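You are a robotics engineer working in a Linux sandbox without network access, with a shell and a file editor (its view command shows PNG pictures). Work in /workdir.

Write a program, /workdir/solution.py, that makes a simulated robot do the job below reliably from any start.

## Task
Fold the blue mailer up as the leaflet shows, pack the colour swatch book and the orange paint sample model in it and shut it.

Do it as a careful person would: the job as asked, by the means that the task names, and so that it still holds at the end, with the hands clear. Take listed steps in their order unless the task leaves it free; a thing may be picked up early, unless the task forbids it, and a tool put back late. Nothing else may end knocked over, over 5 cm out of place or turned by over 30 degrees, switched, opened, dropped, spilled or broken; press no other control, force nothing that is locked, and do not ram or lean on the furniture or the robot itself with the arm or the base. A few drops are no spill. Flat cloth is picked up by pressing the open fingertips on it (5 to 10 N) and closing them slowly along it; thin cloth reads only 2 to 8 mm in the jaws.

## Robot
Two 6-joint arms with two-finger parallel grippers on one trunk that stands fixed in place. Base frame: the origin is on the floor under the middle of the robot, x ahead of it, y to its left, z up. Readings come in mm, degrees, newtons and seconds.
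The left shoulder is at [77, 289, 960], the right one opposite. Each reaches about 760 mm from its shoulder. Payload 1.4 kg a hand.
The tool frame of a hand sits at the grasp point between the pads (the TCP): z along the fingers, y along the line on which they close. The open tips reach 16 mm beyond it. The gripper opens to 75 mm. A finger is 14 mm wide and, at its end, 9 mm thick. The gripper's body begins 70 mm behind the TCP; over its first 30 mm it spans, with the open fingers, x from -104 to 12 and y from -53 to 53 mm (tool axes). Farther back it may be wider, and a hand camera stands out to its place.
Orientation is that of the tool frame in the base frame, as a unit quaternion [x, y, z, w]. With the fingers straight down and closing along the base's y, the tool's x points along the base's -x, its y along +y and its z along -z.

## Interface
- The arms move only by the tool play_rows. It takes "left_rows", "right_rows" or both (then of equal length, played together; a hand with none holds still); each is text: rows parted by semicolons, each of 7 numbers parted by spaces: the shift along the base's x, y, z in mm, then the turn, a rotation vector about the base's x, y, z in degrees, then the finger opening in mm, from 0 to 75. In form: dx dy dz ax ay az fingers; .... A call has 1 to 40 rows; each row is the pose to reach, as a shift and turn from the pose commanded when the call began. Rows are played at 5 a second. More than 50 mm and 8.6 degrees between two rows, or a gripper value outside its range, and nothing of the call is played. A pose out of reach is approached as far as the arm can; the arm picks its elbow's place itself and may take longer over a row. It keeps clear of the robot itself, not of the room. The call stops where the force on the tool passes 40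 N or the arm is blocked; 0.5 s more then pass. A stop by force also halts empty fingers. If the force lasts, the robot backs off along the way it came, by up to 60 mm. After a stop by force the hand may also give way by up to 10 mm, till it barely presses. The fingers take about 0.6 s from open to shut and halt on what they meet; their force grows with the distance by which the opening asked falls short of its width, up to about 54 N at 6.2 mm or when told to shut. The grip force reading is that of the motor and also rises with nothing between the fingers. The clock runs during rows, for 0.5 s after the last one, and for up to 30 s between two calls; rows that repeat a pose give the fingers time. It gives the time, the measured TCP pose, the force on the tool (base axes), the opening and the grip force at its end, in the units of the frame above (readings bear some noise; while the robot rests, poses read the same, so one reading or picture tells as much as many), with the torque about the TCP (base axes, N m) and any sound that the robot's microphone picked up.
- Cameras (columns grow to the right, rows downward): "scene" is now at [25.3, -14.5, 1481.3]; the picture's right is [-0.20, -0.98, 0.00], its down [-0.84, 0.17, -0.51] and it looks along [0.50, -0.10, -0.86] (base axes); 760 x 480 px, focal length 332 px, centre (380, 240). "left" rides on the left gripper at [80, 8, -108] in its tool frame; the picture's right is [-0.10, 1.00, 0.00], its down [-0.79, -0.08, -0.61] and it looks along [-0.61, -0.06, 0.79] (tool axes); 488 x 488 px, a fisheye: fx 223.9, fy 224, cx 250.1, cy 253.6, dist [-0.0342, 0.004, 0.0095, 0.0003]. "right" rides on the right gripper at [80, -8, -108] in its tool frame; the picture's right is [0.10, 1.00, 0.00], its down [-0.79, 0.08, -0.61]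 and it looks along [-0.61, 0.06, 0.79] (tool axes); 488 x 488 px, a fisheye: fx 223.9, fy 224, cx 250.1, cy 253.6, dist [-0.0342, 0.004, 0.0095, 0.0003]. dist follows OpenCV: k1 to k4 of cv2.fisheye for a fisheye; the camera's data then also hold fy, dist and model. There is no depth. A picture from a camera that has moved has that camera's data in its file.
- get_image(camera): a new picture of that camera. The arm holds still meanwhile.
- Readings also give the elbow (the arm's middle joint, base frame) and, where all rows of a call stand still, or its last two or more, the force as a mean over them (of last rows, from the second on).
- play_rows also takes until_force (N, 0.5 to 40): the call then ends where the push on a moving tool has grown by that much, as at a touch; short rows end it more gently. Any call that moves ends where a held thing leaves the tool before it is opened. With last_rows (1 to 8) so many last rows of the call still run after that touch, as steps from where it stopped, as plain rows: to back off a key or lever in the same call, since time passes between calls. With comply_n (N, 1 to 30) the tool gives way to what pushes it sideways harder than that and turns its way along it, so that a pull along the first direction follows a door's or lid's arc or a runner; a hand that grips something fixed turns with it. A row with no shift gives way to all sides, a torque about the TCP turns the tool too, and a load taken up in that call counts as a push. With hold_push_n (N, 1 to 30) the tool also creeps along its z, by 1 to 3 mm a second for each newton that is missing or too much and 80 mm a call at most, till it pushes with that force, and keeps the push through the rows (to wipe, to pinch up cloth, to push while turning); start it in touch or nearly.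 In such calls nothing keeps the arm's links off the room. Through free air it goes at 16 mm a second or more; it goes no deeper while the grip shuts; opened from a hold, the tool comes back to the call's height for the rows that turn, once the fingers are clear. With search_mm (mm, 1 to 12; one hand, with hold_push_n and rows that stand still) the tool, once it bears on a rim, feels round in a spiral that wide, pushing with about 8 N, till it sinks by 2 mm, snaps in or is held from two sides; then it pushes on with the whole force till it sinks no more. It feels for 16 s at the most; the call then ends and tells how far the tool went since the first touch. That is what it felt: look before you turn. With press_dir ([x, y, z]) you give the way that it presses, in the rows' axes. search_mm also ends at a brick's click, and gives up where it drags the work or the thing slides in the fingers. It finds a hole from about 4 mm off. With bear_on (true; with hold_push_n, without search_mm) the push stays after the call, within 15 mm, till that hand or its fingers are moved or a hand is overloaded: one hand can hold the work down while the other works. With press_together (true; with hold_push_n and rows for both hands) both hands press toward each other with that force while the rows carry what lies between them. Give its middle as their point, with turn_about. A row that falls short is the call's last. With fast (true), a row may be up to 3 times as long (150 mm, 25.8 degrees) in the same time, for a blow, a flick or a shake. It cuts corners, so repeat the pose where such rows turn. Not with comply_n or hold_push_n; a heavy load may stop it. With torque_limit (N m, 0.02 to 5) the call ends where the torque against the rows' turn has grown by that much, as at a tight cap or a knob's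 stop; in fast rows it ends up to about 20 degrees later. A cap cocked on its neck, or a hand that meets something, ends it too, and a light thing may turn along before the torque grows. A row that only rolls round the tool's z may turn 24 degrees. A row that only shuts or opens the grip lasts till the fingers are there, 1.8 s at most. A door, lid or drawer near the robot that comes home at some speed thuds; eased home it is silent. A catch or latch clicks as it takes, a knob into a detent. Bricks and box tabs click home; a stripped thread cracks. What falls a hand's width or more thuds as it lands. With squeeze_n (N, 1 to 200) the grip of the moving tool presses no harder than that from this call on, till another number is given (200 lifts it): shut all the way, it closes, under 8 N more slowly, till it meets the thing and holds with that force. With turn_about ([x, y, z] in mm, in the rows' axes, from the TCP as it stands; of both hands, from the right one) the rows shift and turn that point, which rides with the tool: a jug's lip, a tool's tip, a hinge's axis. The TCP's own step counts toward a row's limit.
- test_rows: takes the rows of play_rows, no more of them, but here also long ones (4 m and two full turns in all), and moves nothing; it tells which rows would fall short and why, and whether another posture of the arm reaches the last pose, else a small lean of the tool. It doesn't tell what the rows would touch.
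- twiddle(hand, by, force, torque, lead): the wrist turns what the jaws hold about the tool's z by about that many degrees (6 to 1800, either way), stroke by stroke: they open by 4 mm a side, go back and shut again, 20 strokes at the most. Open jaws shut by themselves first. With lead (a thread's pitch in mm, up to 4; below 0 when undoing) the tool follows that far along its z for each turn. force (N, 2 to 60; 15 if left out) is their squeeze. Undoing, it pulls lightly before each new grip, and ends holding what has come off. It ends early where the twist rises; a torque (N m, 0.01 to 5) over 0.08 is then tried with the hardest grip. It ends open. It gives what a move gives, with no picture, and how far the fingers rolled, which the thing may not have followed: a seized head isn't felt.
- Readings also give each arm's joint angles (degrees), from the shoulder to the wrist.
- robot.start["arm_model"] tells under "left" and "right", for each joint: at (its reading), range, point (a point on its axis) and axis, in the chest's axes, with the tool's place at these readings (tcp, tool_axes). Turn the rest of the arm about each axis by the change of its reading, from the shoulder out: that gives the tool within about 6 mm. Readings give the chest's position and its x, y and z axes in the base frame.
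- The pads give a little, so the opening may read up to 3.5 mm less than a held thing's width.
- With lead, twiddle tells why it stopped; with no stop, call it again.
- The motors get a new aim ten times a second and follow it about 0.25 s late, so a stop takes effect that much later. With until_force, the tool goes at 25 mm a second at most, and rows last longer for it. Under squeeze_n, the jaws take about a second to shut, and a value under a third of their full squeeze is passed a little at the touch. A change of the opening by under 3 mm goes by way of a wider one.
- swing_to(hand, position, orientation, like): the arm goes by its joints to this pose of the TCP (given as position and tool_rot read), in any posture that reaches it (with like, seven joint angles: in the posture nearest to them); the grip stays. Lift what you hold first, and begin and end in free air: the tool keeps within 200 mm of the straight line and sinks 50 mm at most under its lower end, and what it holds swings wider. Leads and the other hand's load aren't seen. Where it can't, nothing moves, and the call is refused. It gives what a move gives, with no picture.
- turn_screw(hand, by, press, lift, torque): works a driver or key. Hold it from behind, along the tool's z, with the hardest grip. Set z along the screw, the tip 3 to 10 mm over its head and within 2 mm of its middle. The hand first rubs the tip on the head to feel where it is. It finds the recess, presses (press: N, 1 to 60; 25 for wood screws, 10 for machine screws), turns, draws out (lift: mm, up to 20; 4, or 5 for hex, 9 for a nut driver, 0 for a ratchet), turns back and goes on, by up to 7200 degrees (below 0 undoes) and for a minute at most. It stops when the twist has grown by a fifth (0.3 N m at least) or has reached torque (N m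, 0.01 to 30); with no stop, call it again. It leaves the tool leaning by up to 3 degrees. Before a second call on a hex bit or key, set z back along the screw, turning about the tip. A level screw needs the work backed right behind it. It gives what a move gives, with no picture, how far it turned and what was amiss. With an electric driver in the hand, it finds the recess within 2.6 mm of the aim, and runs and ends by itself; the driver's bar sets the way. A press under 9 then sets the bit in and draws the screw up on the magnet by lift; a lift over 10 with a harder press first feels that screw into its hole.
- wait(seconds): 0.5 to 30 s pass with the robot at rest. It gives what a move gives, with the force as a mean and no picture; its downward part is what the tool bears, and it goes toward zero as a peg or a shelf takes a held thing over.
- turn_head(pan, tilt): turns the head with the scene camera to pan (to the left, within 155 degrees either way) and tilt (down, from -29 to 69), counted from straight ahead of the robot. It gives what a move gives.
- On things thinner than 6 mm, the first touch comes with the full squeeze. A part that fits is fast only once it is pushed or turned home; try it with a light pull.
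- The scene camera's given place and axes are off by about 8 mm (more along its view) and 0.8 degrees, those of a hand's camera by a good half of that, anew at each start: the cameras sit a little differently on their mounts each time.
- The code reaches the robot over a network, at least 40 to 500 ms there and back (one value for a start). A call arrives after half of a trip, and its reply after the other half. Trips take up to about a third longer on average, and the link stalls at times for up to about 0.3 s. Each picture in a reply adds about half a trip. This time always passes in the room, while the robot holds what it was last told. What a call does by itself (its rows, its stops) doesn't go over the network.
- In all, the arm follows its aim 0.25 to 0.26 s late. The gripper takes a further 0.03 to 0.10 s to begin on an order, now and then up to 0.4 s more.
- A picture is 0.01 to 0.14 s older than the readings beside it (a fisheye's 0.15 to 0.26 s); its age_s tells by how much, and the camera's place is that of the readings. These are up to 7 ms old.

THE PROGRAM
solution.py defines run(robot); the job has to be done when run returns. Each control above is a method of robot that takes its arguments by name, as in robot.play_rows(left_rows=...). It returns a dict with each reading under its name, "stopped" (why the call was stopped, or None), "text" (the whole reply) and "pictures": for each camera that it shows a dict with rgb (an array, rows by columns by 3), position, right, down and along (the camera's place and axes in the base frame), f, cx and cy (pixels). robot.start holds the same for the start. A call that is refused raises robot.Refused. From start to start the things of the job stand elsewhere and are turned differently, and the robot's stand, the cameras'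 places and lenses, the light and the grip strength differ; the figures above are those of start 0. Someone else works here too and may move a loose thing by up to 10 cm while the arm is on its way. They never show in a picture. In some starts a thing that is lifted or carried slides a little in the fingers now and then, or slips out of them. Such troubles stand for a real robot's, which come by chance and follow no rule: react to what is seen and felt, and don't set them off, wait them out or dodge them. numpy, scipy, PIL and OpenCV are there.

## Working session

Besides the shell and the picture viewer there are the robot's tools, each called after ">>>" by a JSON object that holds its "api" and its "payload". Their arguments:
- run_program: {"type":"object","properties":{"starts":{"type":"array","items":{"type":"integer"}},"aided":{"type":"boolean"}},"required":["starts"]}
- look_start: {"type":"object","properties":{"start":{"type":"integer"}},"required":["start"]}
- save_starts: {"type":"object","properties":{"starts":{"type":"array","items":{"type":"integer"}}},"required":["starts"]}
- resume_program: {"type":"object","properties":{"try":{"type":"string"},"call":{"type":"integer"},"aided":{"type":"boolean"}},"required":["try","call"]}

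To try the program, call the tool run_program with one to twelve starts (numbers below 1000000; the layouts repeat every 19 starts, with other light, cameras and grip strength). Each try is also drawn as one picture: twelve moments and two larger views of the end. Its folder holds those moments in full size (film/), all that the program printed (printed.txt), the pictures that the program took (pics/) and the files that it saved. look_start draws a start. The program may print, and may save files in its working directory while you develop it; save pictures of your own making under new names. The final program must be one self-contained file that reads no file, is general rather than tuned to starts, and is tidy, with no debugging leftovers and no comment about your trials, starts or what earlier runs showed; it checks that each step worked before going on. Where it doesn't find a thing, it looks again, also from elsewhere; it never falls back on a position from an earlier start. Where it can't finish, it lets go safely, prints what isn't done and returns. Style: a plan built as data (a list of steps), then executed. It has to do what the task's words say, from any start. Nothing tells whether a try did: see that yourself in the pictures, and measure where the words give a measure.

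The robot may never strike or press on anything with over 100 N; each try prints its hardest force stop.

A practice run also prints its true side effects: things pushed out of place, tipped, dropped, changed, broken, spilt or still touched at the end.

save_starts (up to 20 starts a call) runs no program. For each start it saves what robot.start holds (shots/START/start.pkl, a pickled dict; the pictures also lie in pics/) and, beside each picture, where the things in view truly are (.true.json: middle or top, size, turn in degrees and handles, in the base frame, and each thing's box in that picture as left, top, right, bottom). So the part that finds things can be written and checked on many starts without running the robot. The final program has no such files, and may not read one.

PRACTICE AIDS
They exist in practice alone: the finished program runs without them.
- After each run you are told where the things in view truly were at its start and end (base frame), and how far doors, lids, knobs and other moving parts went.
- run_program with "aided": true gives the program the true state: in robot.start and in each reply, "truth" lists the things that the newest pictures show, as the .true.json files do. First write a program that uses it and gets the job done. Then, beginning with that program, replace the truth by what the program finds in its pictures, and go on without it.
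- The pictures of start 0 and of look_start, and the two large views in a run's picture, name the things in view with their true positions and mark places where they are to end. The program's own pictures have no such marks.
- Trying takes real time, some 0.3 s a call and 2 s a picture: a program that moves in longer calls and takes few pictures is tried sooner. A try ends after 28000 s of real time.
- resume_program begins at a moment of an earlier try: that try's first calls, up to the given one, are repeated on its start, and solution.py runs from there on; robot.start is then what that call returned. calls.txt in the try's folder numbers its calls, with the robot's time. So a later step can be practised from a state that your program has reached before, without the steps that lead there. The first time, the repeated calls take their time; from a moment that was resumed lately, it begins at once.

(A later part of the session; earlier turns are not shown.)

```bash
cd /workdir; ls; wc -l *.py
```

```text
__pycache__
act.py
box.py
cal.pkl
cal.py
cal2.py
calchk.py
calchk2.py
dev.py
dry.py
dump.py
exp_A2.py
eye.py
fing.py
flat.py
frc.py
geo.py
job.py
lay.py
lg
lib.py
mont.py
old
pics
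plan1.py
runs
shots
solution.py
start0
t1.py
top.py
v
vis.py
ways.py
xp.py
xq.py
xr.py
   205 act.py
    74 box.py
    16 cal.py
    19 cal2.py
    13 calchk.py
    21 calchk2.py
    82 dev.py
    33 dry.py
     7 dump.py
    40 exp_A2.py
   282 eye.py
    32 fing.py
    41 flat.py
     6 frc.py
   295 geo.py
   418 job.py
     6 lay.py
   127 lib.py
    15 mont.py
    21 plan1.py
    24 solution.py
    12 t1.py
    12 top.py
    89 vis.py
   169 ways.py
    98 xp.py
    65 xq.py
   123 xr.py
  2345 total
```

```bash
cd /workdir; cat geo.py
```

```text
import itertools
from typing import NamedTuple

import cv2
import numpy as np
from scipy.ndimage import map_coordinates
from scipy.optimize import least_squares
from scipy.spatial.transform import Rotation

# ---------------------------------------------------------------- geometry (mm, degrees, newtons)

X, Y, Z = np.eye(3)
RAD = np.pi / 180


def vec(*values):
    return np.array(values, float)


def cos(degrees):
    return np.cos(degrees * RAD)


def sin(degrees):
    return np.sin(degrees * RAD)


def unit(v):
    return v / (np.linalg.norm(v, axis=-1, keepdims=True) + 1e-12)


def wrap(degrees):
    return (degrees + 180) % 360 - 180


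def spin(rotation_vector):
    """The matrix of a rotation vector given in degrees."""
    return Rotation.from_rotvec(np.asarray(rotation_vector) * RAD).as_matrix()


def rotvec(matrix):
    return Rotation.from_matrix(matrix).as_rotvec() / RAD


def frame(axes, origin):
    matrix = np.eye(4)
    matrix[:3, :3], matrix[:3, 3] = axes, origin
    return matrix


def into(matrix, points):
    """Points of a frame, in the coordinates of its parent."""
    return np.asarray(points, float) @ matrix[:3, :3].T + matrix[:3, 3]


def out_of(matrix, points):
    return (points - matrix[:3, 3]) @ matrix[:3, :3]


def steps(start, end, size):
    """Even steps from start (left out) to end."""
    return np.linspace(start, end, int(abs(end - start) / size) + 2)[1:]


def inside(points, polygon):
    a, b = polygon, np.roll(polygon, -1, 0)
    x, y = points[:, :1], points[:, 1:2]
    cut = a[:, 0] + (y - a[:, 1]) * (b[:, 0] - a[:, 0]) / (b[:, 1] - a[:, 1] + 1e-12)
    return (((a[:, 1] > y) != (b[:, 1] > y)) & (x < cut)).sum(1) % 2 == 1


def polygon_distance(points, polygon):
    """Distance of points in space from a polygon that lies in the plane z = 0."""
    edge, offset = np.roll(polygon, -1, 0) - polygon, points[:, None, :2] - polygon
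    share = np.clip((offset * edge).sum(-1) / (edge * edge).sum(-1), 0, 1)
    beside = np.linalg.norm(offset - share[..., None] * edge, axis=-1).min(1)
    return np.hypot(np.where(inside(points, polygon), 0, beside), points[:, 2])


# ---------------------------------------------------------------- the arms
# A hand's pose is the point between its fingertips and its tool axes.

LEFT, RIGHT = HANDS = 'left', 'right'
SIGN = {LEFT: 1, RIGHT: -1}
OTHER = {LEFT: RIGHT, RIGHT: LEFT}
TIP = 16
DOWN = np.diag([-1., 1, -1])
WRIST = vec(-44, 0, -182.3)
UPPER_ARM, FOREARM, WRIST_LINK, ELBOW_BEND = 264, 252.24, 74, 13.77
JOINT_RANGE = vec([-148, 173], [-88, 118], [2, 175], [-88, 88], [2, 178], [-118, 118])
JOINT_STIFFNESS = vec(80, 80, 80, 10, 10, 10) * 1000 * RAD ** 2  # N mm per square degree
STAND_FRONT, STAND_TOP = 155, 880


def arm_root(hand):
    return vec(60, 300 * SIGN[hand], 960)


def arm_links(hand, q):
    """Shoulder, elbow, forearm's end and wrist of an arm with the joint angles q."""
    heading = -SIGN[hand] * q[..., 0]
    out = np.stack([cos(heading), sin(heading), 0 * heading], -1)
    points = [arm_root(hand) + 20 * out]
    for length, pitch in ((UPPER_ARM, q[..., 1]), (FOREARM, q[..., 1] + q[..., 2] - ELBOW_BEND),
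                          (WRIST_LINK, q[..., 1:4].sum(-1))):
        points.append(points[-1] + length * (sin(pitch)[..., None] * out + cos(pitch)[..., None] * Z))
    return points


def hand_pose(hand, q):
    s = SIGN[hand]
    axes = Rotation.from_euler('ZYX', [-s * q[0], q[1:4].sum() - 180, s * (q[4] - 90)], degrees=True).as_matrix()
    axes = axes @ spin(Z * s * q[5]) @ DOWN
    return arm_links(hand, q)[-1] - axes @ WRIST, axes


def solve_joints(hand, tip, axes):
    """Joint angles for poses, and the room (about in degrees) that they leave to the arm's limits."""
    s, wrist = SIGN[hand], tip + axes @ WRIST
    reach = wrist - arm_root(hand)
    heading = np.arctan2(reach[..., 1], reach[..., 0])
    c, n, m = np.cos(heading)[..., None], np.sin(heading)[..., None], axes @ DOWN
    ahead, across = c * m[..., 0, :] + n * m[..., 1, :], c * m[..., 1, :] - n * m[..., 0, :]
    pitch = np.arctan2(ahead[..., 2], m[..., 2, 2]) + np.pi
    r = np.hypot(reach[..., 0], reach[..., 1]) - 20 - WRIST_LINK * np.sin(pitch)
    z = reach[..., 2] - WRIST_LINK * np.cos(pitch)
    stretch = (r * r + z * z - UPPER_ARM ** 2 - FOREARM ** 2) / (2 * UPPER_ARM * FOREARM)
    bend = np.arccos(np.clip(stretch, -1, 1))
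    shoulder = np.arctan2(r, z) - np.arctan2(FOREARM * np.sin(bend), UPPER_ARM + FOREARM * np.cos(bend))
    elbow = bend + ELBOW_BEND * RAD
    q = np.stack([-s * heading, shoulder, elbow, pitch - shoulder - elbow,
                  np.pi / 2 - s * np.arcsin(np.clip(across[..., 2], -1, 1)),
                  s * np.arctan2(across[..., 0], across[..., 1])], -1) / RAD
    room = np.minimum(q - JOINT_RANGE[:, 0], JOINT_RANGE[:, 1] - q).min(-1)
    room = np.minimum(room, .7 * (q[..., 2] - 32) - 200 * np.maximum(stretch - 1, 0))
    for point, radius in ((wrist, 58), (arm_links(hand, q)[2], 58),
                          (tip + axes @ vec(80, 0, -136), 40), (tip + axes @ vec(-90, 0, -101), 55)):
        gap = np.hypot(np.maximum(point[..., 0] - STAND_FRONT, 0), np.maximum(point[..., 2] - STAND_TOP, 0))
        room = np.minimum(room, (gap - radius) / 2.5)
    return q, room


def jacobian(hand, q, offset):
    """Shift of a point of the tool, and its turn, for a degree of each joint."""
    tip, axes = hand_pose(hand, q)
    moved = [hand_pose(hand, q + step) for step in .01 * np.eye(6)]
    return 100 * np.array([np.r_[t + a @ offset - tip - axes @ offset, rotvec(a @ axes.T)] for t, a in moved]).T


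def lattice(spans, pitch):
    return vec(*itertools.product(*[np.linspace(a, b, int(np.ceil(abs(b - a) / pitch)) + 1) for a, b in spans]))


def finger_points(gap, pitch=4):
    """Points of both fingers, in the tool's axes from between the tips."""
    slices = []
    for side, back in itertools.product((1, -1), np.arange(0, 86, pitch)):
        thickness = np.interp(back, [0, 27, 58, 86], [2.5, 7.3, 20, 16])
        width = np.interp(back, [0, 56, 86], [6.6, 45, 60])
        slices.append(lattice([(-width, 6.9), (side * gap / 2, side * (gap / 2 + thickness)), (-back, -back)], pitch))
    return np.concatenate(slices)


def hand_points(gap):
    """A coarse hull of the fingers, the gripper's body, the wrist and the camera."""
    parts = [[(-104, 12), (-53, 53), (-86, -116)], [(-80, -8), (-36, 36), (-140, -220)],
             [(30, 104), (-22, 22), (-116, -150)]]
    return np.concatenate([finger_points(gap, 14)] + [lattice(part, 28) for part in parts])


def tool_axes(along, closing):
    along = unit(along)
    closing = unit(closing - along * (along @ closing))
    return np.c_[np.cross(closing, along), closing, along]


def leaning(toward, tilt, closing=None):
    """Fingers down, the hand leaning toward an azimuth; closing is the azimuth of its y axis when upright."""
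    closing = toward if closing is None else closing
    return spin(tilt * vec(-sin(toward), cos(toward), 0)) @ spin(Z * (closing - 90)) @ DOWN


class Way(NamedTuple):
    """A pose of a hand, as a rule in the mailer's frame."""
    at: np.ndarray
    axes: np.ndarray
    gap: float = 0    # the opening of the fingers
    press: float = 0  # the force with which it bears down
    pad: int = 0      # 0: `at` lies between the fingertips; +1 or -1: at the tip on that side of the tool's y

    def but(self, shift=(0, 0, 0), back=0, **changes):
        return self._replace(at=self.at + shift - back * self.axes[:, 2], **changes)

    @property
    def tip(self):
        return self.at - self.axes[:, 1] * self.pad * self.gap / 2

    def on(self, side):
        """The pose, worked out for the mailer's left side, for either side."""
        flip = vec(SIGN[side], 1, 1)
        return self._replace(at=self.at * flip, axes=self.axes * flip[:, None] * vec(1, SIGN[side], 1),
                             pad=self.pad * SIGN[side])


# ---------------------------------------------------------------- the mailer
# Its frame lies in the middle of the base: x to the right, y toward the lid, z up from the card's middle plane.

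CARD = 2.5


class Panel(NamedTuple):
    parent: str
    crease: np.ndarray   # a point of the crease, in the flat blank
    outward: np.ndarray  # the direction from the crease into the panel
    outline: np.ndarray


def mailer_panels():
    def both(*half):
        return np.r_[vec(*half), vec(*half)[::-1] * (-1, 1)]

    panels = {
        'base': Panel('', 0 * X, 0 * X, both((88.3, -51.5), (88.3, 51.5))),
        'front': Panel('base', -51.5 * Y, -Y, both((.1, -102), (7, -105), (10, -112.3), (85, -112.3), (85, -51.5))),
        'back': Panel('base', 51.5 * Y, Y, both((85, 51.5), (85, 112.4))),
        'lid': Panel('back', 112.4 * Y, Y, both((77, 112.4), (77, 212))),
        'flap': Panel('lid', 212 * Y, Y, both((72, 212), (72, 252), (67, 264), (55, 269)))}
    ear = vec((85, 54), (127, 54), (131, 58), (131, 96), (105, 109), (85, 112))
    for side in HANDS:
        for name, parent, crease, outline in (
                ('front ear', 'front', 85, ear * (1, -1)),
                ('back ear', 'back', 85, ear),
                ('outer', 'base', 88.3, vec((88.3, -52), (149.4, -52), (149.4, 52), (88.3, 52))),
                ('top', side + ' outer', 149.4, vec((149.4, -49), (156.3, -48.5), (156.3, 48.5), (149.4, 49))),
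                ('inner', side + ' top', 156.3, vec((156.3, -48.5), (213.5, -45.5), (213.5, -11), (216.5, -9),
                                                    (216.5, 9), (213.5, 11), (213.5, 45.5), (156.3, 48.5))),
                ('wing', 'lid', 77, vec((77, 113.5), (85, 114.5), (97, 120), (113, 135), (128, 160), (128, 189),
                                        (77, 208)))):
            s = -SIGN[side]
            panels[f'{side} {name}'] = Panel(parent, s * crease * X, s * X, outline * (s, 1))
    return panels


PANELS = mailer_panels()
CREASES = list(PANELS)[1:]


def panel_frames(angles):
    """For each panel, the frame that takes the flat blank to where that panel stands."""
    frames = {'base': np.eye(4)}
    for name in CREASES:
        panel = PANELS[name]
        axes = spin(np.cross(panel.outward, Z) * angles.get(name, 0))
        frames[name] = frames[panel.parent] @ frame(axes, panel.crease - axes @ panel.crease)
    return frames


def card_distance(points, frames):
    return min(polygon_distance(out_of(matrix, points), PANELS[name].outline).min() for name, matrix in frames.items())


def touching(frames, name, point, axes):
    """The pose in which shut fingers just touch the outer face of a panel, their tip at a point of the blank."""
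    matrix = frames[name]
    tip = into(matrix, vec(*point, 0))
    fingers = out_of(matrix, SHUT_FINGERS @ axes.T + tip)
    depth = fingers[inside(fingers, PANELS[name].outline), 2].max(initial=2)
    return Way(tip - matrix[:3, 2] * (depth + CARD / 2), axes)


SHUT_FINGERS = finger_points(0)


class Hinge:
    """Poses of a hand that points at a crease, with its fingers closing across the card."""

    def __init__(self, name, along, slant=0, flip=1, angles=None):
        panel = PANELS[name]
        parent = panel_frames(angles or {})[panel.parent]
        line = np.abs(np.cross(panel.outward, Z))
        self.name, self.slant, self.flip = name, slant, flip
        self.origin = into(parent, panel.crease + along * line)
        self.out, self.up, self.line = (parent[:3, :3] @ v for v in (panel.outward, Z, line))
        self.width = np.sort((panel.outline - panel.crease[:2]) @ panel.outward[:2])[-4 if 'inner' in name else -1]
        self.width += 57 * (name == 'lid')  # the lid is held by its flap
        self.corner = 6.7 * abs(sin(slant))  # how far the corner of a slanted fingertip leads its middle

    def way(self, out, up, angle, gap, press=0, pad=0):
        """pad +1 places the finger on the side of the panel's inner face, -1 the other one."""
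        radial, normal = cos(angle) * self.out + sin(angle) * self.up, cos(angle) * self.up - sin(angle) * self.out
        axes = tool_axes(-cos(self.slant) * radial - sin(self.slant) * self.line, self.flip * normal)
        return Way(self.origin + out * self.out + up * self.up, axes, gap, press, self.flip * pad)

    def grip(self, angle, radius, gap=0, press=0):
        return self.way(radius * cos(angle), radius * sin(angle), angle, gap, press)
```

```bash
cd /workdir; cat eye.py
```

```text
from geo import *

# ---------------------------------------------------------------- pictures


class View:
    """A picture with its lens. A camera is a frame with x to the right, y down and z along the view."""

    def __init__(self, name, picture):
        self.name = name
        self.given = frame(np.c_[picture['right'], picture['down'], picture['along']], picture['position'])
        self.focal, self.centre = vec(picture['f'], picture.get('fy', picture['f'])), vec(picture['cx'], picture['cy'])
        self.dist = picture.get('dist')
        rgb = picture['rgb'].astype(np.float32)
        light = rgb.sum(2)
        table = (light > np.percentile(light, 70)) & (abs(rgb[..., 2] - rgb[..., 0]) < .1 * light)
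        self.rgb = rgb / np.median(rgb[table] if table.sum() > 1000 else rgb[light > np.percentile(light, 70)], 0)
        self.light, self.blue = self.rgb.mean(2), self.rgb[..., 2] - self.rgb[..., 0]

    def project(self, camera, points):
        local = out_of(camera, points)
        if self.dist is None:
            return self.centre + self.focal * local[..., :2] / np.maximum(local[..., 2:], 1)
        radius = np.hypot(local[..., 0], local[..., 1]) + 1e-9
        angle = np.arctan2(radius, local[..., 2])
        return self.centre + self.focal * local[..., :2] * (angle * self.stretch(angle) / radius)[..., None]

    def stretch(self, angle):
        return np.polyval([*self.dist[::-1], 1], angle ** 2)

    def rays(self, camera, pixels):
        flat = (pixels - self.centre) / self.focal
        if self.dist is None:
            return unit(np.c_[flat, np.ones(len(flat))]) @ camera[:3, :3].T
        angle = bent = np.linalg.norm(flat, axis=1)
        for _ in range(8):
            angle = bent / self.stretch(np.minimum(angle, 1.4))
        return np.c_[unit(flat) * np.sin(angle)[:, None], np.cos(angle)] @ camera[:3, :3].T

    def on_plane(self, camera, pixels, height):
        rays = self.rays(camera, pixels)
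        return camera[:3, 3] + rays * ((height - camera[2, 3]) / np.minimum(rays[:, 2], -1e-3))[:, None]

    def holds(self, pixels, border=4):
        return ((pixels > border) & (pixels < vec(*self.light.shape[::-1]) - 1 - border)).all(-1)


def sample(image, pixels):
    return map_coordinates(image, [pixels[..., 1], pixels[..., 0]], order=1)


def nudged(camera, change):
    return camera @ frame(spin(change[3:]), change[:3])


def peak_offset(before, peak, after):
    return np.clip(.5 * (before - after) / np.minimum(before - 2 * peak + after, -1e-6), -.5, .5)


def find_mount(view, nominal, gap):
    """Where a hand's camera truly sits on its gripper, from the outline of the fingers in its picture."""
    points, directions = [], []
    for side in (1, -1):
        corners = vec((-44.9, 0, -56), (-6.6, 0, 0), (6.9, 0, 0), (6.9, 2.52, 0), (6.9, 7.28, -27.2), (6.9, 20.2, -58.3))
        corners = (corners + gap / 2 * Y) * (1, side, 1)
        for a, b, count in zip(corners, corners[1:], (14, 3, 1, 10, 12)):
            points += [a + (b - a) * share for share in (np.arange(count) + .7) / (count + .4)]
            directions += [side * unit(b - a)] * count
    points, directions, change = np.array(points), np.array(directions), np.zeros(6)
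    for reach in (16, 10, 5, 3, 2):
        pixels = view.project(nudged(nominal, change), points)
        along = view.project(nudged(nominal, change), points + .3 * directions) - pixels
        normal = unit(np.c_[along[:, 1], -along[:, 0]])
        offsets = np.arange(-reach - 2, reach + 2.01, .5)
        light = sample(view.light, pixels[:, None] + offsets[:, None] * normal[:, None]) + .04
        dark = np.median(sample(view.light, pixels - 3 * normal)) + .04
        rise = light[:, 6:-2] + light[:, 5:-3] - light[:, 3:-5] - light[:, 2:-6]
        rise *= (light[:, :-8] < 1.7 * dark) & (light[:, 8:] > 1.35 * light[:, :-8])
        rows, best = np.arange(len(points)), rise[:, 1:-1].argmax(1) + 1
        found = rise[rows, best] > .4 * dark
        shift = offsets[4:-4][best] + .5 * peak_offset(*(rise[rows, best + k] for k in (-1, 0, 1)))
        edge = pixels + normal * shift[:, None]

        def misfit(x):
            return np.r_[2 * ((view.project(nudged(nominal, x), points) - edge) * normal).sum(1)[found],
                         x[:3] / 4, x[3:] / .46]

        change = least_squares(misfit, change, loss='soft_l1', f_scale=max(1, reach / 4)).x
    return change, (abs(misfit(change)[:-6]) < 1.5).sum() / len(points)


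# ---------------------------------------------------------------- the mailer's edges in a picture

def rim_table():
    """Points along the outlines: panel, place, outward normal and the panel across a crease (or -1)."""
    rows = []
    for index, panel in enumerate(PANELS.values()):
        a, b = panel.outline, np.roll(panel.outline, -1, 0)
        sense = np.sign(np.sum(a[:, 0] * b[:, 1] - a[:, 1] * b[:, 0]))
        for start, edge in zip(a, b - a):
            length = np.linalg.norm(edge)
            normal = sense * vec(edge[1], -edge[0]) / length
            for run in np.linspace(3, length - 3, int(length / 4)) if length > 8 else ():
                point = start + edge * run / length
                across = [k for k, other in enumerate(PANELS.values())
                          if k != index and inside((point + normal)[None], other.outline)[0]]
                rows.append([index, *point, *normal, (across + [-1])[0]])
    return np.array(rows)


def carried_by(name):
    return [] if name == 'base' else carried_by(PANELS[name].parent) + [name]


RIM = rim_table()
MOVES_WITH = np.array([[crease in carried_by(name) for crease in CREASES] for name in PANELS])


def ray_hits(origin, rays, frames):
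    """The distance along each ray to each panel."""
    hits = []
    for matrix, panel in zip(frames, PANELS.values()):
        start, local = out_of(matrix, origin), rays @ matrix[:3, :3]
        run = -start[2] / np.where(abs(local[:, 2]) < 1e-9, 1e-9, local[:, 2])
        hits.append(np.where((run > 0) & inside(start[:2] + local[:, :2] * run[:, None], panel.outline), run, np.inf))
    return np.array(hits)


class Edges(NamedTuple):
    panel: np.ndarray
    point: np.ndarray
    outward: np.ndarray
    along: np.ndarray
    plain: np.ndarray  # whether something other than blue card lies beyond the edge


def visible_edges(camera, frames):
    panel, across, eye = RIM[:, 0].astype(int), RIM[:, 5].astype(int), camera[:3, 3]
    matrix = frames[panel]
    normal, outward = matrix[:, :3, 2], np.einsum('nij,nj->ni', matrix[:, :3, :2], RIM[:, 3:5])
    point = np.einsum('nij,nj->ni', matrix[:, :3, :2], RIM[:, 1:3]) + matrix[:, :3, 3]
    sight = unit(eye - point)
    facing = (sight * normal).sum(1)
    point = point + CARD / 2 * normal * np.sign(facing)[:, None]
    bent = (frames[across][:, :3, 2] * normal).sum(1) < .9
    shown = np.flatnonzero((abs(facing) > .12) & ((across < 0) | bent) & (sight @ camera[:3, 2] < -.3))

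    def behind(targets):
        hits = ray_hits(eye, unit(targets - eye), frames)
        hits[panel[shown], np.arange(len(shown))] = np.inf
        return hits.min(0) - np.linalg.norm(point[shown] - eye, axis=1)

    shown = shown[behind(point[shown] - 2 * outward[shown]) > -3]
    depth = behind(point[shown] + 3 * outward[shown] / np.maximum(abs(facing[shown]), .4)[:, None])
    cut = (across[shown] < 0) & ((sight * outward).sum(1)[shown] > .25)
    keep = depth > np.where(across[shown] < 0, 8, -6)
    plain, shown = (np.isinf(depth) | cut)[keep], shown[keep]
    return Edges(panel[shown], point[shown], outward[shown], np.cross(normal, outward)[shown], plain)


def trace_edges(view, camera, edges, reach):
    """Looks across each edge: its normal in the picture, how far off it is, whether it's found or at least in view."""
    pixels = view.project(camera, edges.point)
    along = unit(view.project(camera, edges.point + .5 * edges.along) - pixels)
    normal = np.c_[along[:, 1], -along[:, 0]]
    normal *= np.sign((normal * (view.project(camera, edges.point + .5 * edges.outward) - pixels)).sum(1))[:, None]
    offsets = np.arange(-reach - 3, reach + 3.01, .5)
    grid = pixels[:, None, None] + offsets[:, None, None] * normal[:, None, None] + \
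        vec(-2, 0, 2)[:, None] * along[:, None, None]
    blue, light = sample(view.blue, grid).mean(2), sample(view.light, grid).mean(2)
    card = blue > .3 * (light + .05)
    dark = (blue < .2 * (light + .05)) & (light < .33)
    fall = (blue[:, 4:-8] + blue[:, 5:-7] - blue[:, 7:-5] - blue[:, 8:-4]) / 2
    fall /= np.maximum(blue[:, 2:-10], blue[:, 10:-2]) + .04
    fall = np.where(edges.plain[:, None], fall * ~dark[:, 12:], 2.5 * abs(fall) * (card[:, 12:] & card[:, 8:-4]))
    fall *= card[:, :-12] & card[:, 2:-10]
    offsets, rows, last = offsets[6:-6], np.arange(len(pixels)), fall.shape[1] - 2
    best = np.clip((np.minimum(fall, .6) + .1 * fall - .15 * abs(offsets) / reach).argmax(1), 1, last)
    for _ in range(3):
        best = np.clip(best - 1 + np.argmax([fall[rows, best + k] for k in (-1, 0, 1)], 0), 1, last)
    before, peak, after = (fall[rows, best + k] for k in (-1, 0, 1))
    middle = dark.shape[1] // 2
    in_view = view.holds(pixels) & ~dark[:, middle - 6:middle + 7].any(1)
    found = (peak > .22) & (peak >= before) & (peak >= after)
    return normal, offsets[best] + .5 * peak_offset(before, peak, after), found, in_view


# ---------------------------------------------------------------- what is believed

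class Belief:
    """A Kalman filter over the mailer's place and creases and the errors of the scene camera and the arms."""
    PLACE, HEIGHT, SCENE = [0, 1, 3], 2, np.arange(21, 27)
    CREASE = {name: 4 + k for k, name in enumerate(CREASES)}
    JOINTS = {LEFT: np.arange(27, 33), RIGHT: np.arange(33, 39)}
    POSTURE = {LEFT: np.arange(39, 45), RIGHT: np.arange(45, 51)}  # the part that holds near one posture only
    POSTURE_SPREAD = vec(.35, .35, .4, .5, .45, .45)

    def __init__(self, table_height):
        self.mean, self.cov, self.mount, self.nominal = np.zeros(51), np.eye(51), {}, {}
        self.assume(self.HEIGHT, table_height + CARD / 2, 1)
        self.assume(self.SCENE, 0, vec(6, 6, 10, .8, .8, .8))
        for hand in HANDS:
            self.assume(self.JOINTS[hand], 0, vec(1, 1.5, 1.5, 2.5, 2.5, 2.5))
            self.assume(self.POSTURE[hand], 0, self.POSTURE_SPREAD)

    def assume(self, index, value, spread):
        self.mean[index] = value
        self.cov[index, :] = 0
        self.cov[:, index] = 0
        self.cov[index, index] = np.square(spread)

    def doubt(self, index, spread):
        self.cov[index, index] += np.square(spread)

    def observe(self, rows, misses, spread):
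        gain = self.cov @ rows.T @ np.linalg.inv(rows @ self.cov @ rows.T + spread ** 2 * np.eye(len(rows)))
        self.mean, self.cov = self.mean + gain @ misses, self.cov - gain @ rows @ self.cov

    @property
    def place(self):
        return self.mean[self.PLACE]

    @property
    def pose(self):
        return frame(spin(Z * self.mean[3]), self.mean[:3])

    @property
    def angles(self):
        return dict(zip(CREASES, self.mean[4:21]))

    def frames(self):
        return {name: self.pose @ matrix for name, matrix in panel_frames(self.angles).items()}

    def offsets(self, hand):
        return self.mean[self.JOINTS[hand]] + self.mean[self.POSTURE[hand]]

    def camera(self, view):
        """The true frame of a picture's camera, and its shift and turn for a change of each belief."""
        motion = np.zeros((6, len(self.mean)))
        if view.name not in HANDS:
            camera = nudged(view.given, self.mean[self.SCENE])
            motion[:, self.SCENE] = np.kron(np.eye(2), camera[:3, :3])
            return camera, motion
        hand, read = view.name, view.given @ np.linalg.inv(self.nominal[view.name])
        q = solve_joints(hand, read[:3, 3], read[:3, :3])[0] + self.offsets(hand)
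        motion[:, self.JOINTS[hand]] = motion[:, self.POSTURE[hand]] = jacobian(hand, q, self.mount[hand][:3, 3])
        tip, axes = hand_pose(hand, q)
        return frame(axes, tip) @ self.mount[hand], motion

    def measure(self, view, reach):
        """The visible edges, how they shift in the picture with each belief, and what the picture shows of them."""
        (camera, motion), frames = self.camera(view), self.frames()
        edges = visible_edges(camera, np.array(list(frames.values())))
        normal, miss, found, in_view = trace_edges(view, camera, edges, reach)
        pixels = view.project(camera, edges.point)
        slope = np.stack([((view.project(camera, edges.point + .1 * v) - pixels) * normal).sum(1) * 10
                          for v in np.eye(3)], 1)
        rows = -np.c_[slope, np.cross(edges.point - camera[:3, 3], slope) * RAD] @ motion
        rows[:, :3], rows[:, 3] = slope, np.cross(edges.point - self.mean[:3], slope)[:, 2] * RAD
        for k, name in enumerate(CREASES):
            axis = frames[name][:3, :3] @ np.cross(PANELS[name].outward, Z)
            lever = edges.point - into(frames[name], PANELS[name].crease)
            rows[:, 4 + k] = np.cross(lever, slope) @ axis * RAD * MOVES_WITH[edges.panel, k]
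        return edges, rows, miss, found, in_view

    def fit(self, view, reaches=(24, 16, 10, 6, 4, 3, 2.5)):
        """Takes in a picture. Gives the share of the plain edges in view that lie where they are now believed to."""
        if view.name in HANDS:
            self.assume(self.POSTURE[view.name], 0, self.POSTURE_SPREAD)
        prior, information = self.mean.copy(), np.linalg.inv(self.cov)
        for reach in reaches:
            edges, rows, miss, found, in_view = self.measure(view, reach if view.name in HANDS else .6 * reach + .5)
            change = np.zeros(len(prior))
            for scale in reach / vec(1, 2, 3, 4, 4):
                weight = found * np.where(edges.plain, 1, .4) / (1 + ((miss - rows @ change) / scale) ** 2)
                weight /= max(1.5, reach / 2) ** 2
                total = information + rows.T * weight @ rows
                change = np.linalg.solve(total, rows.T * weight @ miss + information @ (prior - self.mean))
            self.mean = self.mean + change
        self.cov = np.linalg.inv(total)
        telling = in_view & edges.plain
        return (found & telling & (abs(miss) < 1.5)).sum() / max(telling.sum(), 20)
```

```bash
cd /workdir; cat act.py ways.py
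```

```text
from eye import *

# ---------------------------------------------------------------- moving the robot

TABLE = 740
ROW_SHIFT, ROW_TURN = 44, 8.2


class Trouble(Exception):
    """A step went otherwise than it should."""


class Aim(NamedTuple):
    """A commanded pose in the base frame."""
    tip: np.ndarray
    axes: np.ndarray
    gap: float

    @property
    def tcp(self):
        return self.tip - TIP * self.axes[:, 2]


def between(start, ends, shift, turn):
    """Rows that lead through the aims in steps of at most so many millimetres and degrees."""
    rows = []
    for end in ends:
        swing = rotvec(end.axes @ start.axes.T)
        count = int(max(np.linalg.norm(end.tip - start.tip) / shift, np.linalg.norm(swing) / turn)) + 1
        rows += [Aim(start.tip + share * (end.tip - start.tip), spin(share * swing) @ start.axes,
                     start.gap + share * (end.gap - start.gap)) for share in np.arange(1, count + 1) / count]
        start = end
    return rows


class Rig:
    """The robot, moved by poses in the mailer's frame."""

    def __init__(self, robot):
        self.robot, self.reading, self.belief = robot, robot.start, Belief(TABLE)
        self.aims = {hand: self.read(hand) for hand in HANDS}
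        self.lag = {hand: np.zeros(6) for hand in HANDS}
        self.holder = self.held_way = self.held_error = None  # the hand that the mailer goes with, and its pose on it
        self.mount_fits = {hand: [] for hand in HANDS}
        for hand in HANDS:
            view, aim = View(hand, robot.start['pictures'][hand]), self.aims[hand]
            self.belief.nominal[hand] = self.belief.mount[hand] = np.linalg.inv(frame(aim.axes, aim.tip)) @ view.given

    def call(self, control, **arguments):
        try:
            reply = getattr(self.robot, control)(**arguments)
        except self.robot.Refused as refusal:
            raise Trouble(f'{control} was refused: {refusal}') from refusal
        if 'left_position' in reply:
            self.reading = reply
        return reply

    def wait(self, seconds):
        self.call('wait', seconds=seconds)

    def read(self, hand):
        axes = Rotation.from_quat(self.reading[hand + '_tool_rot']).as_matrix()
        return Aim(self.reading[hand + '_position'] + TIP * axes[:, 2], axes, min(max(self.opening(hand), 0), 75))

    def opening(self, hand):
        return self.reading[hand + '_opening']

    def joints(self, hand, aim=None):
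        return solve_joints(hand, *(aim or self.read(hand))[:2])[0]

    def true_frame(self, hand):
        tip, axes = hand_pose(hand, self.joints(hand) + self.belief.offsets(hand))
        return frame(axes, tip)

    def where(self, hand):
        """The pose that a hand has, in the mailer's frame."""
        local = np.linalg.inv(self.belief.pose) @ self.true_frame(hand)
        return Way(local[:3, 3], local[:3, :3], self.aims[hand].gap)

    def view(self, camera):
        view = View(camera, self.call('get_image', camera=camera)['pictures'][camera])
        if camera in HANDS and len(self.mount_fits[camera]) < 4 and self.opening(camera) > 35:
            change, share = find_mount(view, self.belief.nominal[camera], self.opening(camera))
            if share > .85:
                self.mount_fits[camera].append(change)
                self.belief.mount[camera] = nudged(self.belief.nominal[camera], np.mean(self.mount_fits[camera], 0))
        return view

    def command(self, hand, way, pose=None):
        """The joint angles to command for a pose, given that the joints read wrong and give under a load."""
        pose = self.belief.pose if pose is None else pose
        q, room = solve_joints(hand, into(pose, way.tip), pose[:3, :3] @ way.axes)
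        if room < -4:
            raise Trouble(f'a pose is out of the {hand} arm\'s reach')
        if way.press:
            q = q - way.press * jacobian(hand, q, Y * way.pad * way.gap / 2)[2] / JOINT_STIFFNESS
        return q - self.belief.offsets(hand)

    def aim(self, hand, way, pose=None):
        return Aim(*hand_pose(hand, self.command(hand, way, pose)), way.gap)

    def play(self, hand, aims, shift=36, turn=ROW_TURN, **options):
        rows = between(self.aims[hand], aims, shift, turn)
        while rows:
            start, batch = self.aims[hand], rows[:40]
            text = ';'.join(' '.join(f'{v:.2f}' for v in (*(row.tcp - start.tcp), *rotvec(row.axes @ start.axes.T),
                                                          np.clip(row.gap, 0, 75))) for row in batch)
            reply = self.call('play_rows', **{hand + '_rows': text}, **options)
            cut = reply['stopped'] or next((f'{key}: {reply[key]}' for key in reply if 'out of reach' in key), None)
            self.aims[hand], rows = batch[-1], rows[40:]
            if cut:
                done = min(int(cut.split('row ')[1].split()[0]), len(batch)) - 1
                self.aims[hand] = self.read(hand)._replace(gap=batch[done].gap)
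                if 'left the tool' not in cut:
                    raise Trouble(cut)
                rows = between(self.aims[hand], batch[done:] + rows, ROW_SHIFT, ROW_TURN)

    def go(self, hand, *ways, steady=False, **pace):
        """Goes through poses. With steady, it keeps making up for what the joints gave way when last eased."""
        self.lag[hand] = self.lag[hand] * steady
        self.play(hand, [Aim(*hand_pose(hand, self.command(hand, way) + self.lag[hand]), way.gap) for way in ways], **pace)

    def ease(self, hand, *ways, keep=.85):
        """Goes pose by pose, each time making up for what the soft joints gave way at the last one."""
        for way in ways:
            self.track()
            lag = keep * (self.joints(hand, self.aims[hand]) - self.joints(hand))
            self.lag[hand] = lag * min(1, 9 / max(abs(lag).max(), 1e-6))
            self.go(hand, way, steady=True, shift=14, turn=6)

    def relax(self, hand):
        """Takes the strain out of an arm where it stands."""
        self.play(hand, [self.read(hand)._replace(gap=self.aims[hand].gap)] * 2)

    def held_place(self):
        """Where the mailer is, going by the holding hand alone."""
        held = self.true_frame(self.holder)
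        turn = held[:3, :3] @ self.held_way.axes.T
        yaw = np.arctan2(turn[1, 0] - turn[0, 1], turn[0, 0] + turn[1, 1]) / RAD
        return vec(*(held[:3, 3] - spin(Z * yaw) @ self.held_way.tip)[:2], yaw)

    def track(self):
        """Lets the believed mailer go along with the hand that holds it."""
        if self.holder:
            place = self.held_place()
            self.belief.mean[Belief.PLACE] = place + spin(Z * place[2]) @ self.held_error

    def anchor(self):
        if self.holder:
            place = self.held_place()
            error = self.belief.place - place
            self.held_error = spin(-Z * place[2]) @ vec(*error[:2], wrap(error[2]))

    def clearance(self, hand, path, gap, frames):
        """The least room between a hand on a path of joint angles and the card, the table and the other hand."""
        hull, other = hand_points(gap), self.true_frame(OTHER[hand])
        poses = [hand_pose(hand, q + self.belief.offsets(hand)) for q in path]
        points = np.concatenate([hull @ axes.T + tip for tip, axes in poses])
        others = into(other, vec((0, 0, 0), (-30, 0, -60), (-44, 0, -120), (-44, 0, -180), (70, 0, -130)))
        return min(card_distance(points, frames), points[:, 2].min() - TABLE - 25,
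                   np.linalg.norm(points[:, None] - others, axis=2).min() - 70)

    def travel(self, hand, way, pose=None):
        """Goes through free air by the joints, rising on the way as far as it takes to clear the mailer."""
        start, end, frames = self.joints(hand, self.aims[hand]), self.command(hand, way, pose), self.belief.frames()
        gap, count, routes = max(way.gap, self.aims[hand].gap), int(abs(end - start).max() / 9) + 2, []
        enough = min(20, self.clearance(hand, [start, end], gap, frames) - 4)
        for rise, inward in itertools.product((0, 50, 110, 180, 250), (0, 60, 140)):
            def raised(q, share):
                tip, axes = hand_pose(hand, q)
                return solve_joints(hand, tip + share * (rise * Z + inward * unit((arm_root(hand) - tip) * (1, 1, 0))), axes)

            shares = np.linspace(0, 1, int(np.hypot(rise, inward) / 35) + 2)[1:-1]
            path, room = zip(*[raised(start, share) for share in shares],
                             *[raised(start + share * (end - start), 1) for share in np.linspace(0, 1, count + 1)],
                             *[raised(end, share) for share in shares[::-1]])
            if min(room) > min(2, room[0] - 1 if rise + inward == 0 else 2) - 4:
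                routes.append((self.clearance(hand, path, gap, frames), path))
                if routes[-1][0] > enough:
                    break
        if not routes:
            raise Trouble(f'the {hand} arm has no way there')
        path = [*max(routes, key=lambda route: route[0])[1], end]
        gaps = np.linspace(self.aims[hand].gap, way.gap, len(path))
        self.play(hand, [Aim(*hand_pose(hand, q), g) for q, g in zip(path, gaps)], shift=ROW_SHIFT)

    def park(self, hand):
        tip = vec(270, 400 * SIGN[hand], 930)
        self.travel(hand, Way(tip, spin(Z * 25 * SIGN[hand]) @ DOWN, self.aims[hand].gap), np.eye(4))

    def touch_down(self, hand, way):
        """Sets both fingertips on the card, and learns from that how high they truly are."""
        way = way._replace(at=way.tip, pad=0)
        self.go(hand, way.but(10 * Z))
        self.ease(hand, way.but(5 * Z))
        self.go(hand, way, *[way.but(press=8)] * 3, steady=True, shift=6)
        q, rows, misses = self.joints(hand) + self.belief.offsets(hand), np.zeros((2, len(self.belief.mean))), []
        tip, axes = hand_pose(hand, q)
        for row, pad in zip(rows, (1, -1)):
            offset = Y * pad * way.gap / 2
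            row[Belief.JOINTS[hand]] = row[Belief.POSTURE[hand]] = jacobian(hand, q, offset)[2]
            row[Belief.HEIGHT] = -1
            misses.append(into(self.belief.pose, way.tip + way.axes @ offset)[2] - (tip + axes @ offset)[2])
        self.belief.observe(rows, np.clip(misses, -5, 5), .6)
        return misses
from act import *

# ---------------------------------------------------------------- hand poses of the folds
# Poses at one side of the mailer are worked out for its left side; Way.on mirrors them.

SCOOP = 47  # a finger at this angle slides in under a raised edge
HOLD = 13   # the force with which the holding hand keeps the mailer on the table
# Creases spring back to about 0.6 of the angle that they were held at, so they are bent well beyond square.
FRONT_FOLD, BACK_FOLD, EAR_FOLD, WING_FOLD = 146, 134, 134, 155
WALL_LOW = 70  # walls that lean out this far lift their ears clear of the rising side
WALL_GRIP, LID_GRIP = 25, 87  # how far from the crease the fingertips hold


def straddle(hinge, inside, lean, gap, press=0):
    """One fingertip on the card inside a crease, the other one beyond the panel's edge."""
    return hinge.way(-inside, CARD / 2 + hinge.corner, 90 + lean, gap, press, pad=1)


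def handle_ways(hinge):
    return [straddle(hinge, 9, -2, 75), straddle(hinge, 9, -2, 75).but(55 * Z), straddle(hinge, 5, 38, 56),
            hinge.way(hinge.width + 12, 4, SCOOP, 40, pad=-1), hinge.way(hinge.width + 14, 30, SCOOP, 40, pad=-1),
            hinge.grip(SCOOP, hinge.width - 20)]


def hinges(name, hand, along, slants, angles=None):
    """Ways to hold a panel toward the hand's own side, leaning to that side."""
    return [Hinge(name, -along * SIGN[hand], -slant * SIGN[hand], flip, angles) for slant in slants for flip in (1, -1)]


def hold_ways(hinge):
    return [hinge.grip(angle, WALL_GRIP) for angle in (60, 90)] + [hinge.grip(80, WALL_GRIP).but(back=62)]


def presser(hinge, press=0):
    return hinge.way(-62, CARD / 2 + hinge.corner, 72, 0, press).but(-hinge.origin[0] * X)


def beside_lid(out):
    return Way(vec(-out, 160, 4), leaning(190, 50))


def under_lid(angle):
    """A finger that raises the back wall by the lid, from the side."""
    axes, frames = beside_lid(0).axes, panel_frames({'back': angle})
    return Way(into(frames['lid'], vec(-60, 160, np.interp(angle, [0, 14, 50, 90], [4, -22, -20, -11]))), axes)


def behind_ear(end, wall, angle):
    axes = leaning(190 if end == 'front' else np.interp(angle, [30, 130], [182, 215]), 48)
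    name = f'left {end} ear'
    way = touching(panel_frames({end: wall, name: angle}), name, (-123, -73.5 if end == 'front' else 69), axes)
    return way.but(max(7 - way.at[2], 0) * Z)


def at_side(x, z, tilt, gap=0, forward=1, pad=0):
    return Way(vec(x, -10, z), spin(24 * forward * X) @ leaning(180, tilt), gap, 0, pad)


def under_side(angle):
    """A finger that raises the side's three panels as one."""
    return at_side(-88.3 - 100 * cos(angle) - 4 * sin(angle), 100 * sin(angle) - 4 * cos(angle),
                   np.interp(angle, [30, 90], [48, 20]), forward=np.interp(angle, [30, 80], [0, 1]))


def rolling(angle):
    """One finger rolls the inner wall over, while the other one stays outside the outer wall."""
    x, z = -85 + 42 * sin(angle) - 2 * cos(angle), 61 + 42 * cos(angle) + 2 * sin(angle)
    outer = np.interp(angle, [125, 160], [-99, -91])
    return at_side(x, z, np.interp(angle, [0, 90], [20, 0]), 0 if angle < 40 else x - outer, pad=-1)


def on_wall(closing, z, press=0):
    return Way(vec(-85, -4, z), spin(22 * X) @ leaning(180, 0, closing), 0, press)


def side_ways(side):
    ways = [behind_ear(end, wall, angle) for end, wall in (('front', 88), ('back', WALL_LOW)) for angle in (-15, 60, 130)]
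    ways += [at_side(-235, 10, 48, forward=0), under_side(60), under_side(90), rolling(45), rolling(90), rolling(178)]
    return [way.on(side) for way in ways]


def behind_wing(angles, angle):
    axes = leaning(np.interp(angle, [20, 155], [182, 240]), 52)
    return touching(panel_frames({**angles, 'left wing': angle}), 'left wing', (-118, 172), axes)


def on_lid(back, lid, radius=45, across=35):
    return touching(panel_frames({'back': back, 'lid': lid}), 'lid', (-across, 112.4 + radius), leaning(185, 40))


def on_flap(back, lid, flap, radius=40, across=3):
    frames = panel_frames({'back': back, 'lid': lid, 'flap': flap})
    return touching(frames, 'flap', (-across, 212 + radius), leaning(240, 45))


def backstop(option, press=0):
    """Shut fingers that stand on the table, with the flat of one of them behind the top of the back wall."""
    slant, flip = option
    axes = leaning(180, slant, 90 * flip)
    middle = axes @ vec(-19, 0, -58 / cos(slant))
    return Way(vec(-middle[0], 75, 6.7 * sin(slant) - CARD / 2), axes, 0, press)


def item_grip(option, at, yaw, gap=0):
    """Fingers across a thing that lies along the azimuth yaw."""
    slant, flip = option
    return Way(at + 6.7 * abs(sin(slant)) * Z, leaning(yaw, slant, yaw + 90 * flip), gap)


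def place_frame(place, height=TABLE + CARD / 2):
    return frame(spin(Z * place[2]), vec(*place[:2], height))


def reach_room(hand, places, ways):
    """For each place of the mailer, the least room that the poses leave to the arm's limits."""
    turns = Rotation.from_euler('z', places[:, 2:], degrees=True).as_matrix()[:, None]
    tips = (turns @ vec(*[way.tip for way in ways])[..., None])[..., 0]
    tips += np.c_[places[:, :2], np.full(len(places), TABLE)][:, None]
    return solve_joints(hand, tips, turns @ vec(*[way.axes for way in ways]))[1].min(1)


class Need(NamedTuple):
    """Poses that a hand has to reach, in one of several ways."""
    hand: str
    ways: object
    options: list = (None,)

    def rooms(self, places):
        return np.array([reach_room(self.hand, places, self.ways(option)) for option in self.options])

    def best(self, place):
        return self.options[self.rooms(place[None]).argmax()]


def front_need(hand):
    return Need(hand, lambda hinge: handle_ways(hinge) + [hinge.grip(90, 40)], hinges('front', hand, 55, (-30, -15, 0, 15, 30)))


def hold_need(hand):
    return Need(hand, hold_ways, hinges('front', hand, 55, (20, 32)))


def back_needs(hand):
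    pusher = [way.on(OTHER[hand]) for way in [beside_lid(165), beside_lid(60), *map(under_lid, (20, 45, 90, BACK_FOLD))]]
    return [hold_need(hand)._replace(ways=lambda hinge: hold_ways(hinge) + [hinge.grip(72, WALL_GRIP).but(115 * Z), presser(hinge)]),
            Need(OTHER[hand], lambda _: pusher)]


def side_needs(side):
    return [hold_need(OTHER[side]), Need(side, lambda _: side_ways(side)),
            Need(side, lambda closing: [on_wall(closing, z).on(side) for z in (64, 100)], (90, -90))]


def wing_needs(side, angles, tilt=0):
    hand = OTHER[side]
    return [Need(hand, lambda hinge: [hinge.grip(0, LID_GRIP), hinge.grip(0, LID_GRIP).but(back=100), hinge.grip(tilt, LID_GRIP)],
                 hinges('lid', hand, 40, (15, 30), angles)),
            Need(side, lambda _: [behind_wing(angles, angle).but(out * X).on(side)
                                  for angle, out in ((-20, -45), (-20, 0), (60, 0), (WING_FOLD, 0))])]


def tuck_needs(hand):
    """The hand tucks the flap in, while the other one holds the lid down or stands behind the mailer."""
    other = OTHER[hand]
    return [Need(other, lambda option: [backstop(option).but(back=back).on(other) for back in (0, 90)],
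                 list(itertools.product((10, 20, 30), (1, -1)))),
            Need(other, lambda _: [on_lid(88, lid).on(other) for lid in (25, 88)]),
            Need(hand, lambda _: [way.on(hand) for way in (on_flap(88, 88, 0), on_flap(88, 82, 75), on_flap(88, 52, 40),
                                                           on_flap(88, 60, 112), on_lid(88, 60, 80, 0), on_lid(88, 90, 80, 0))])]
```

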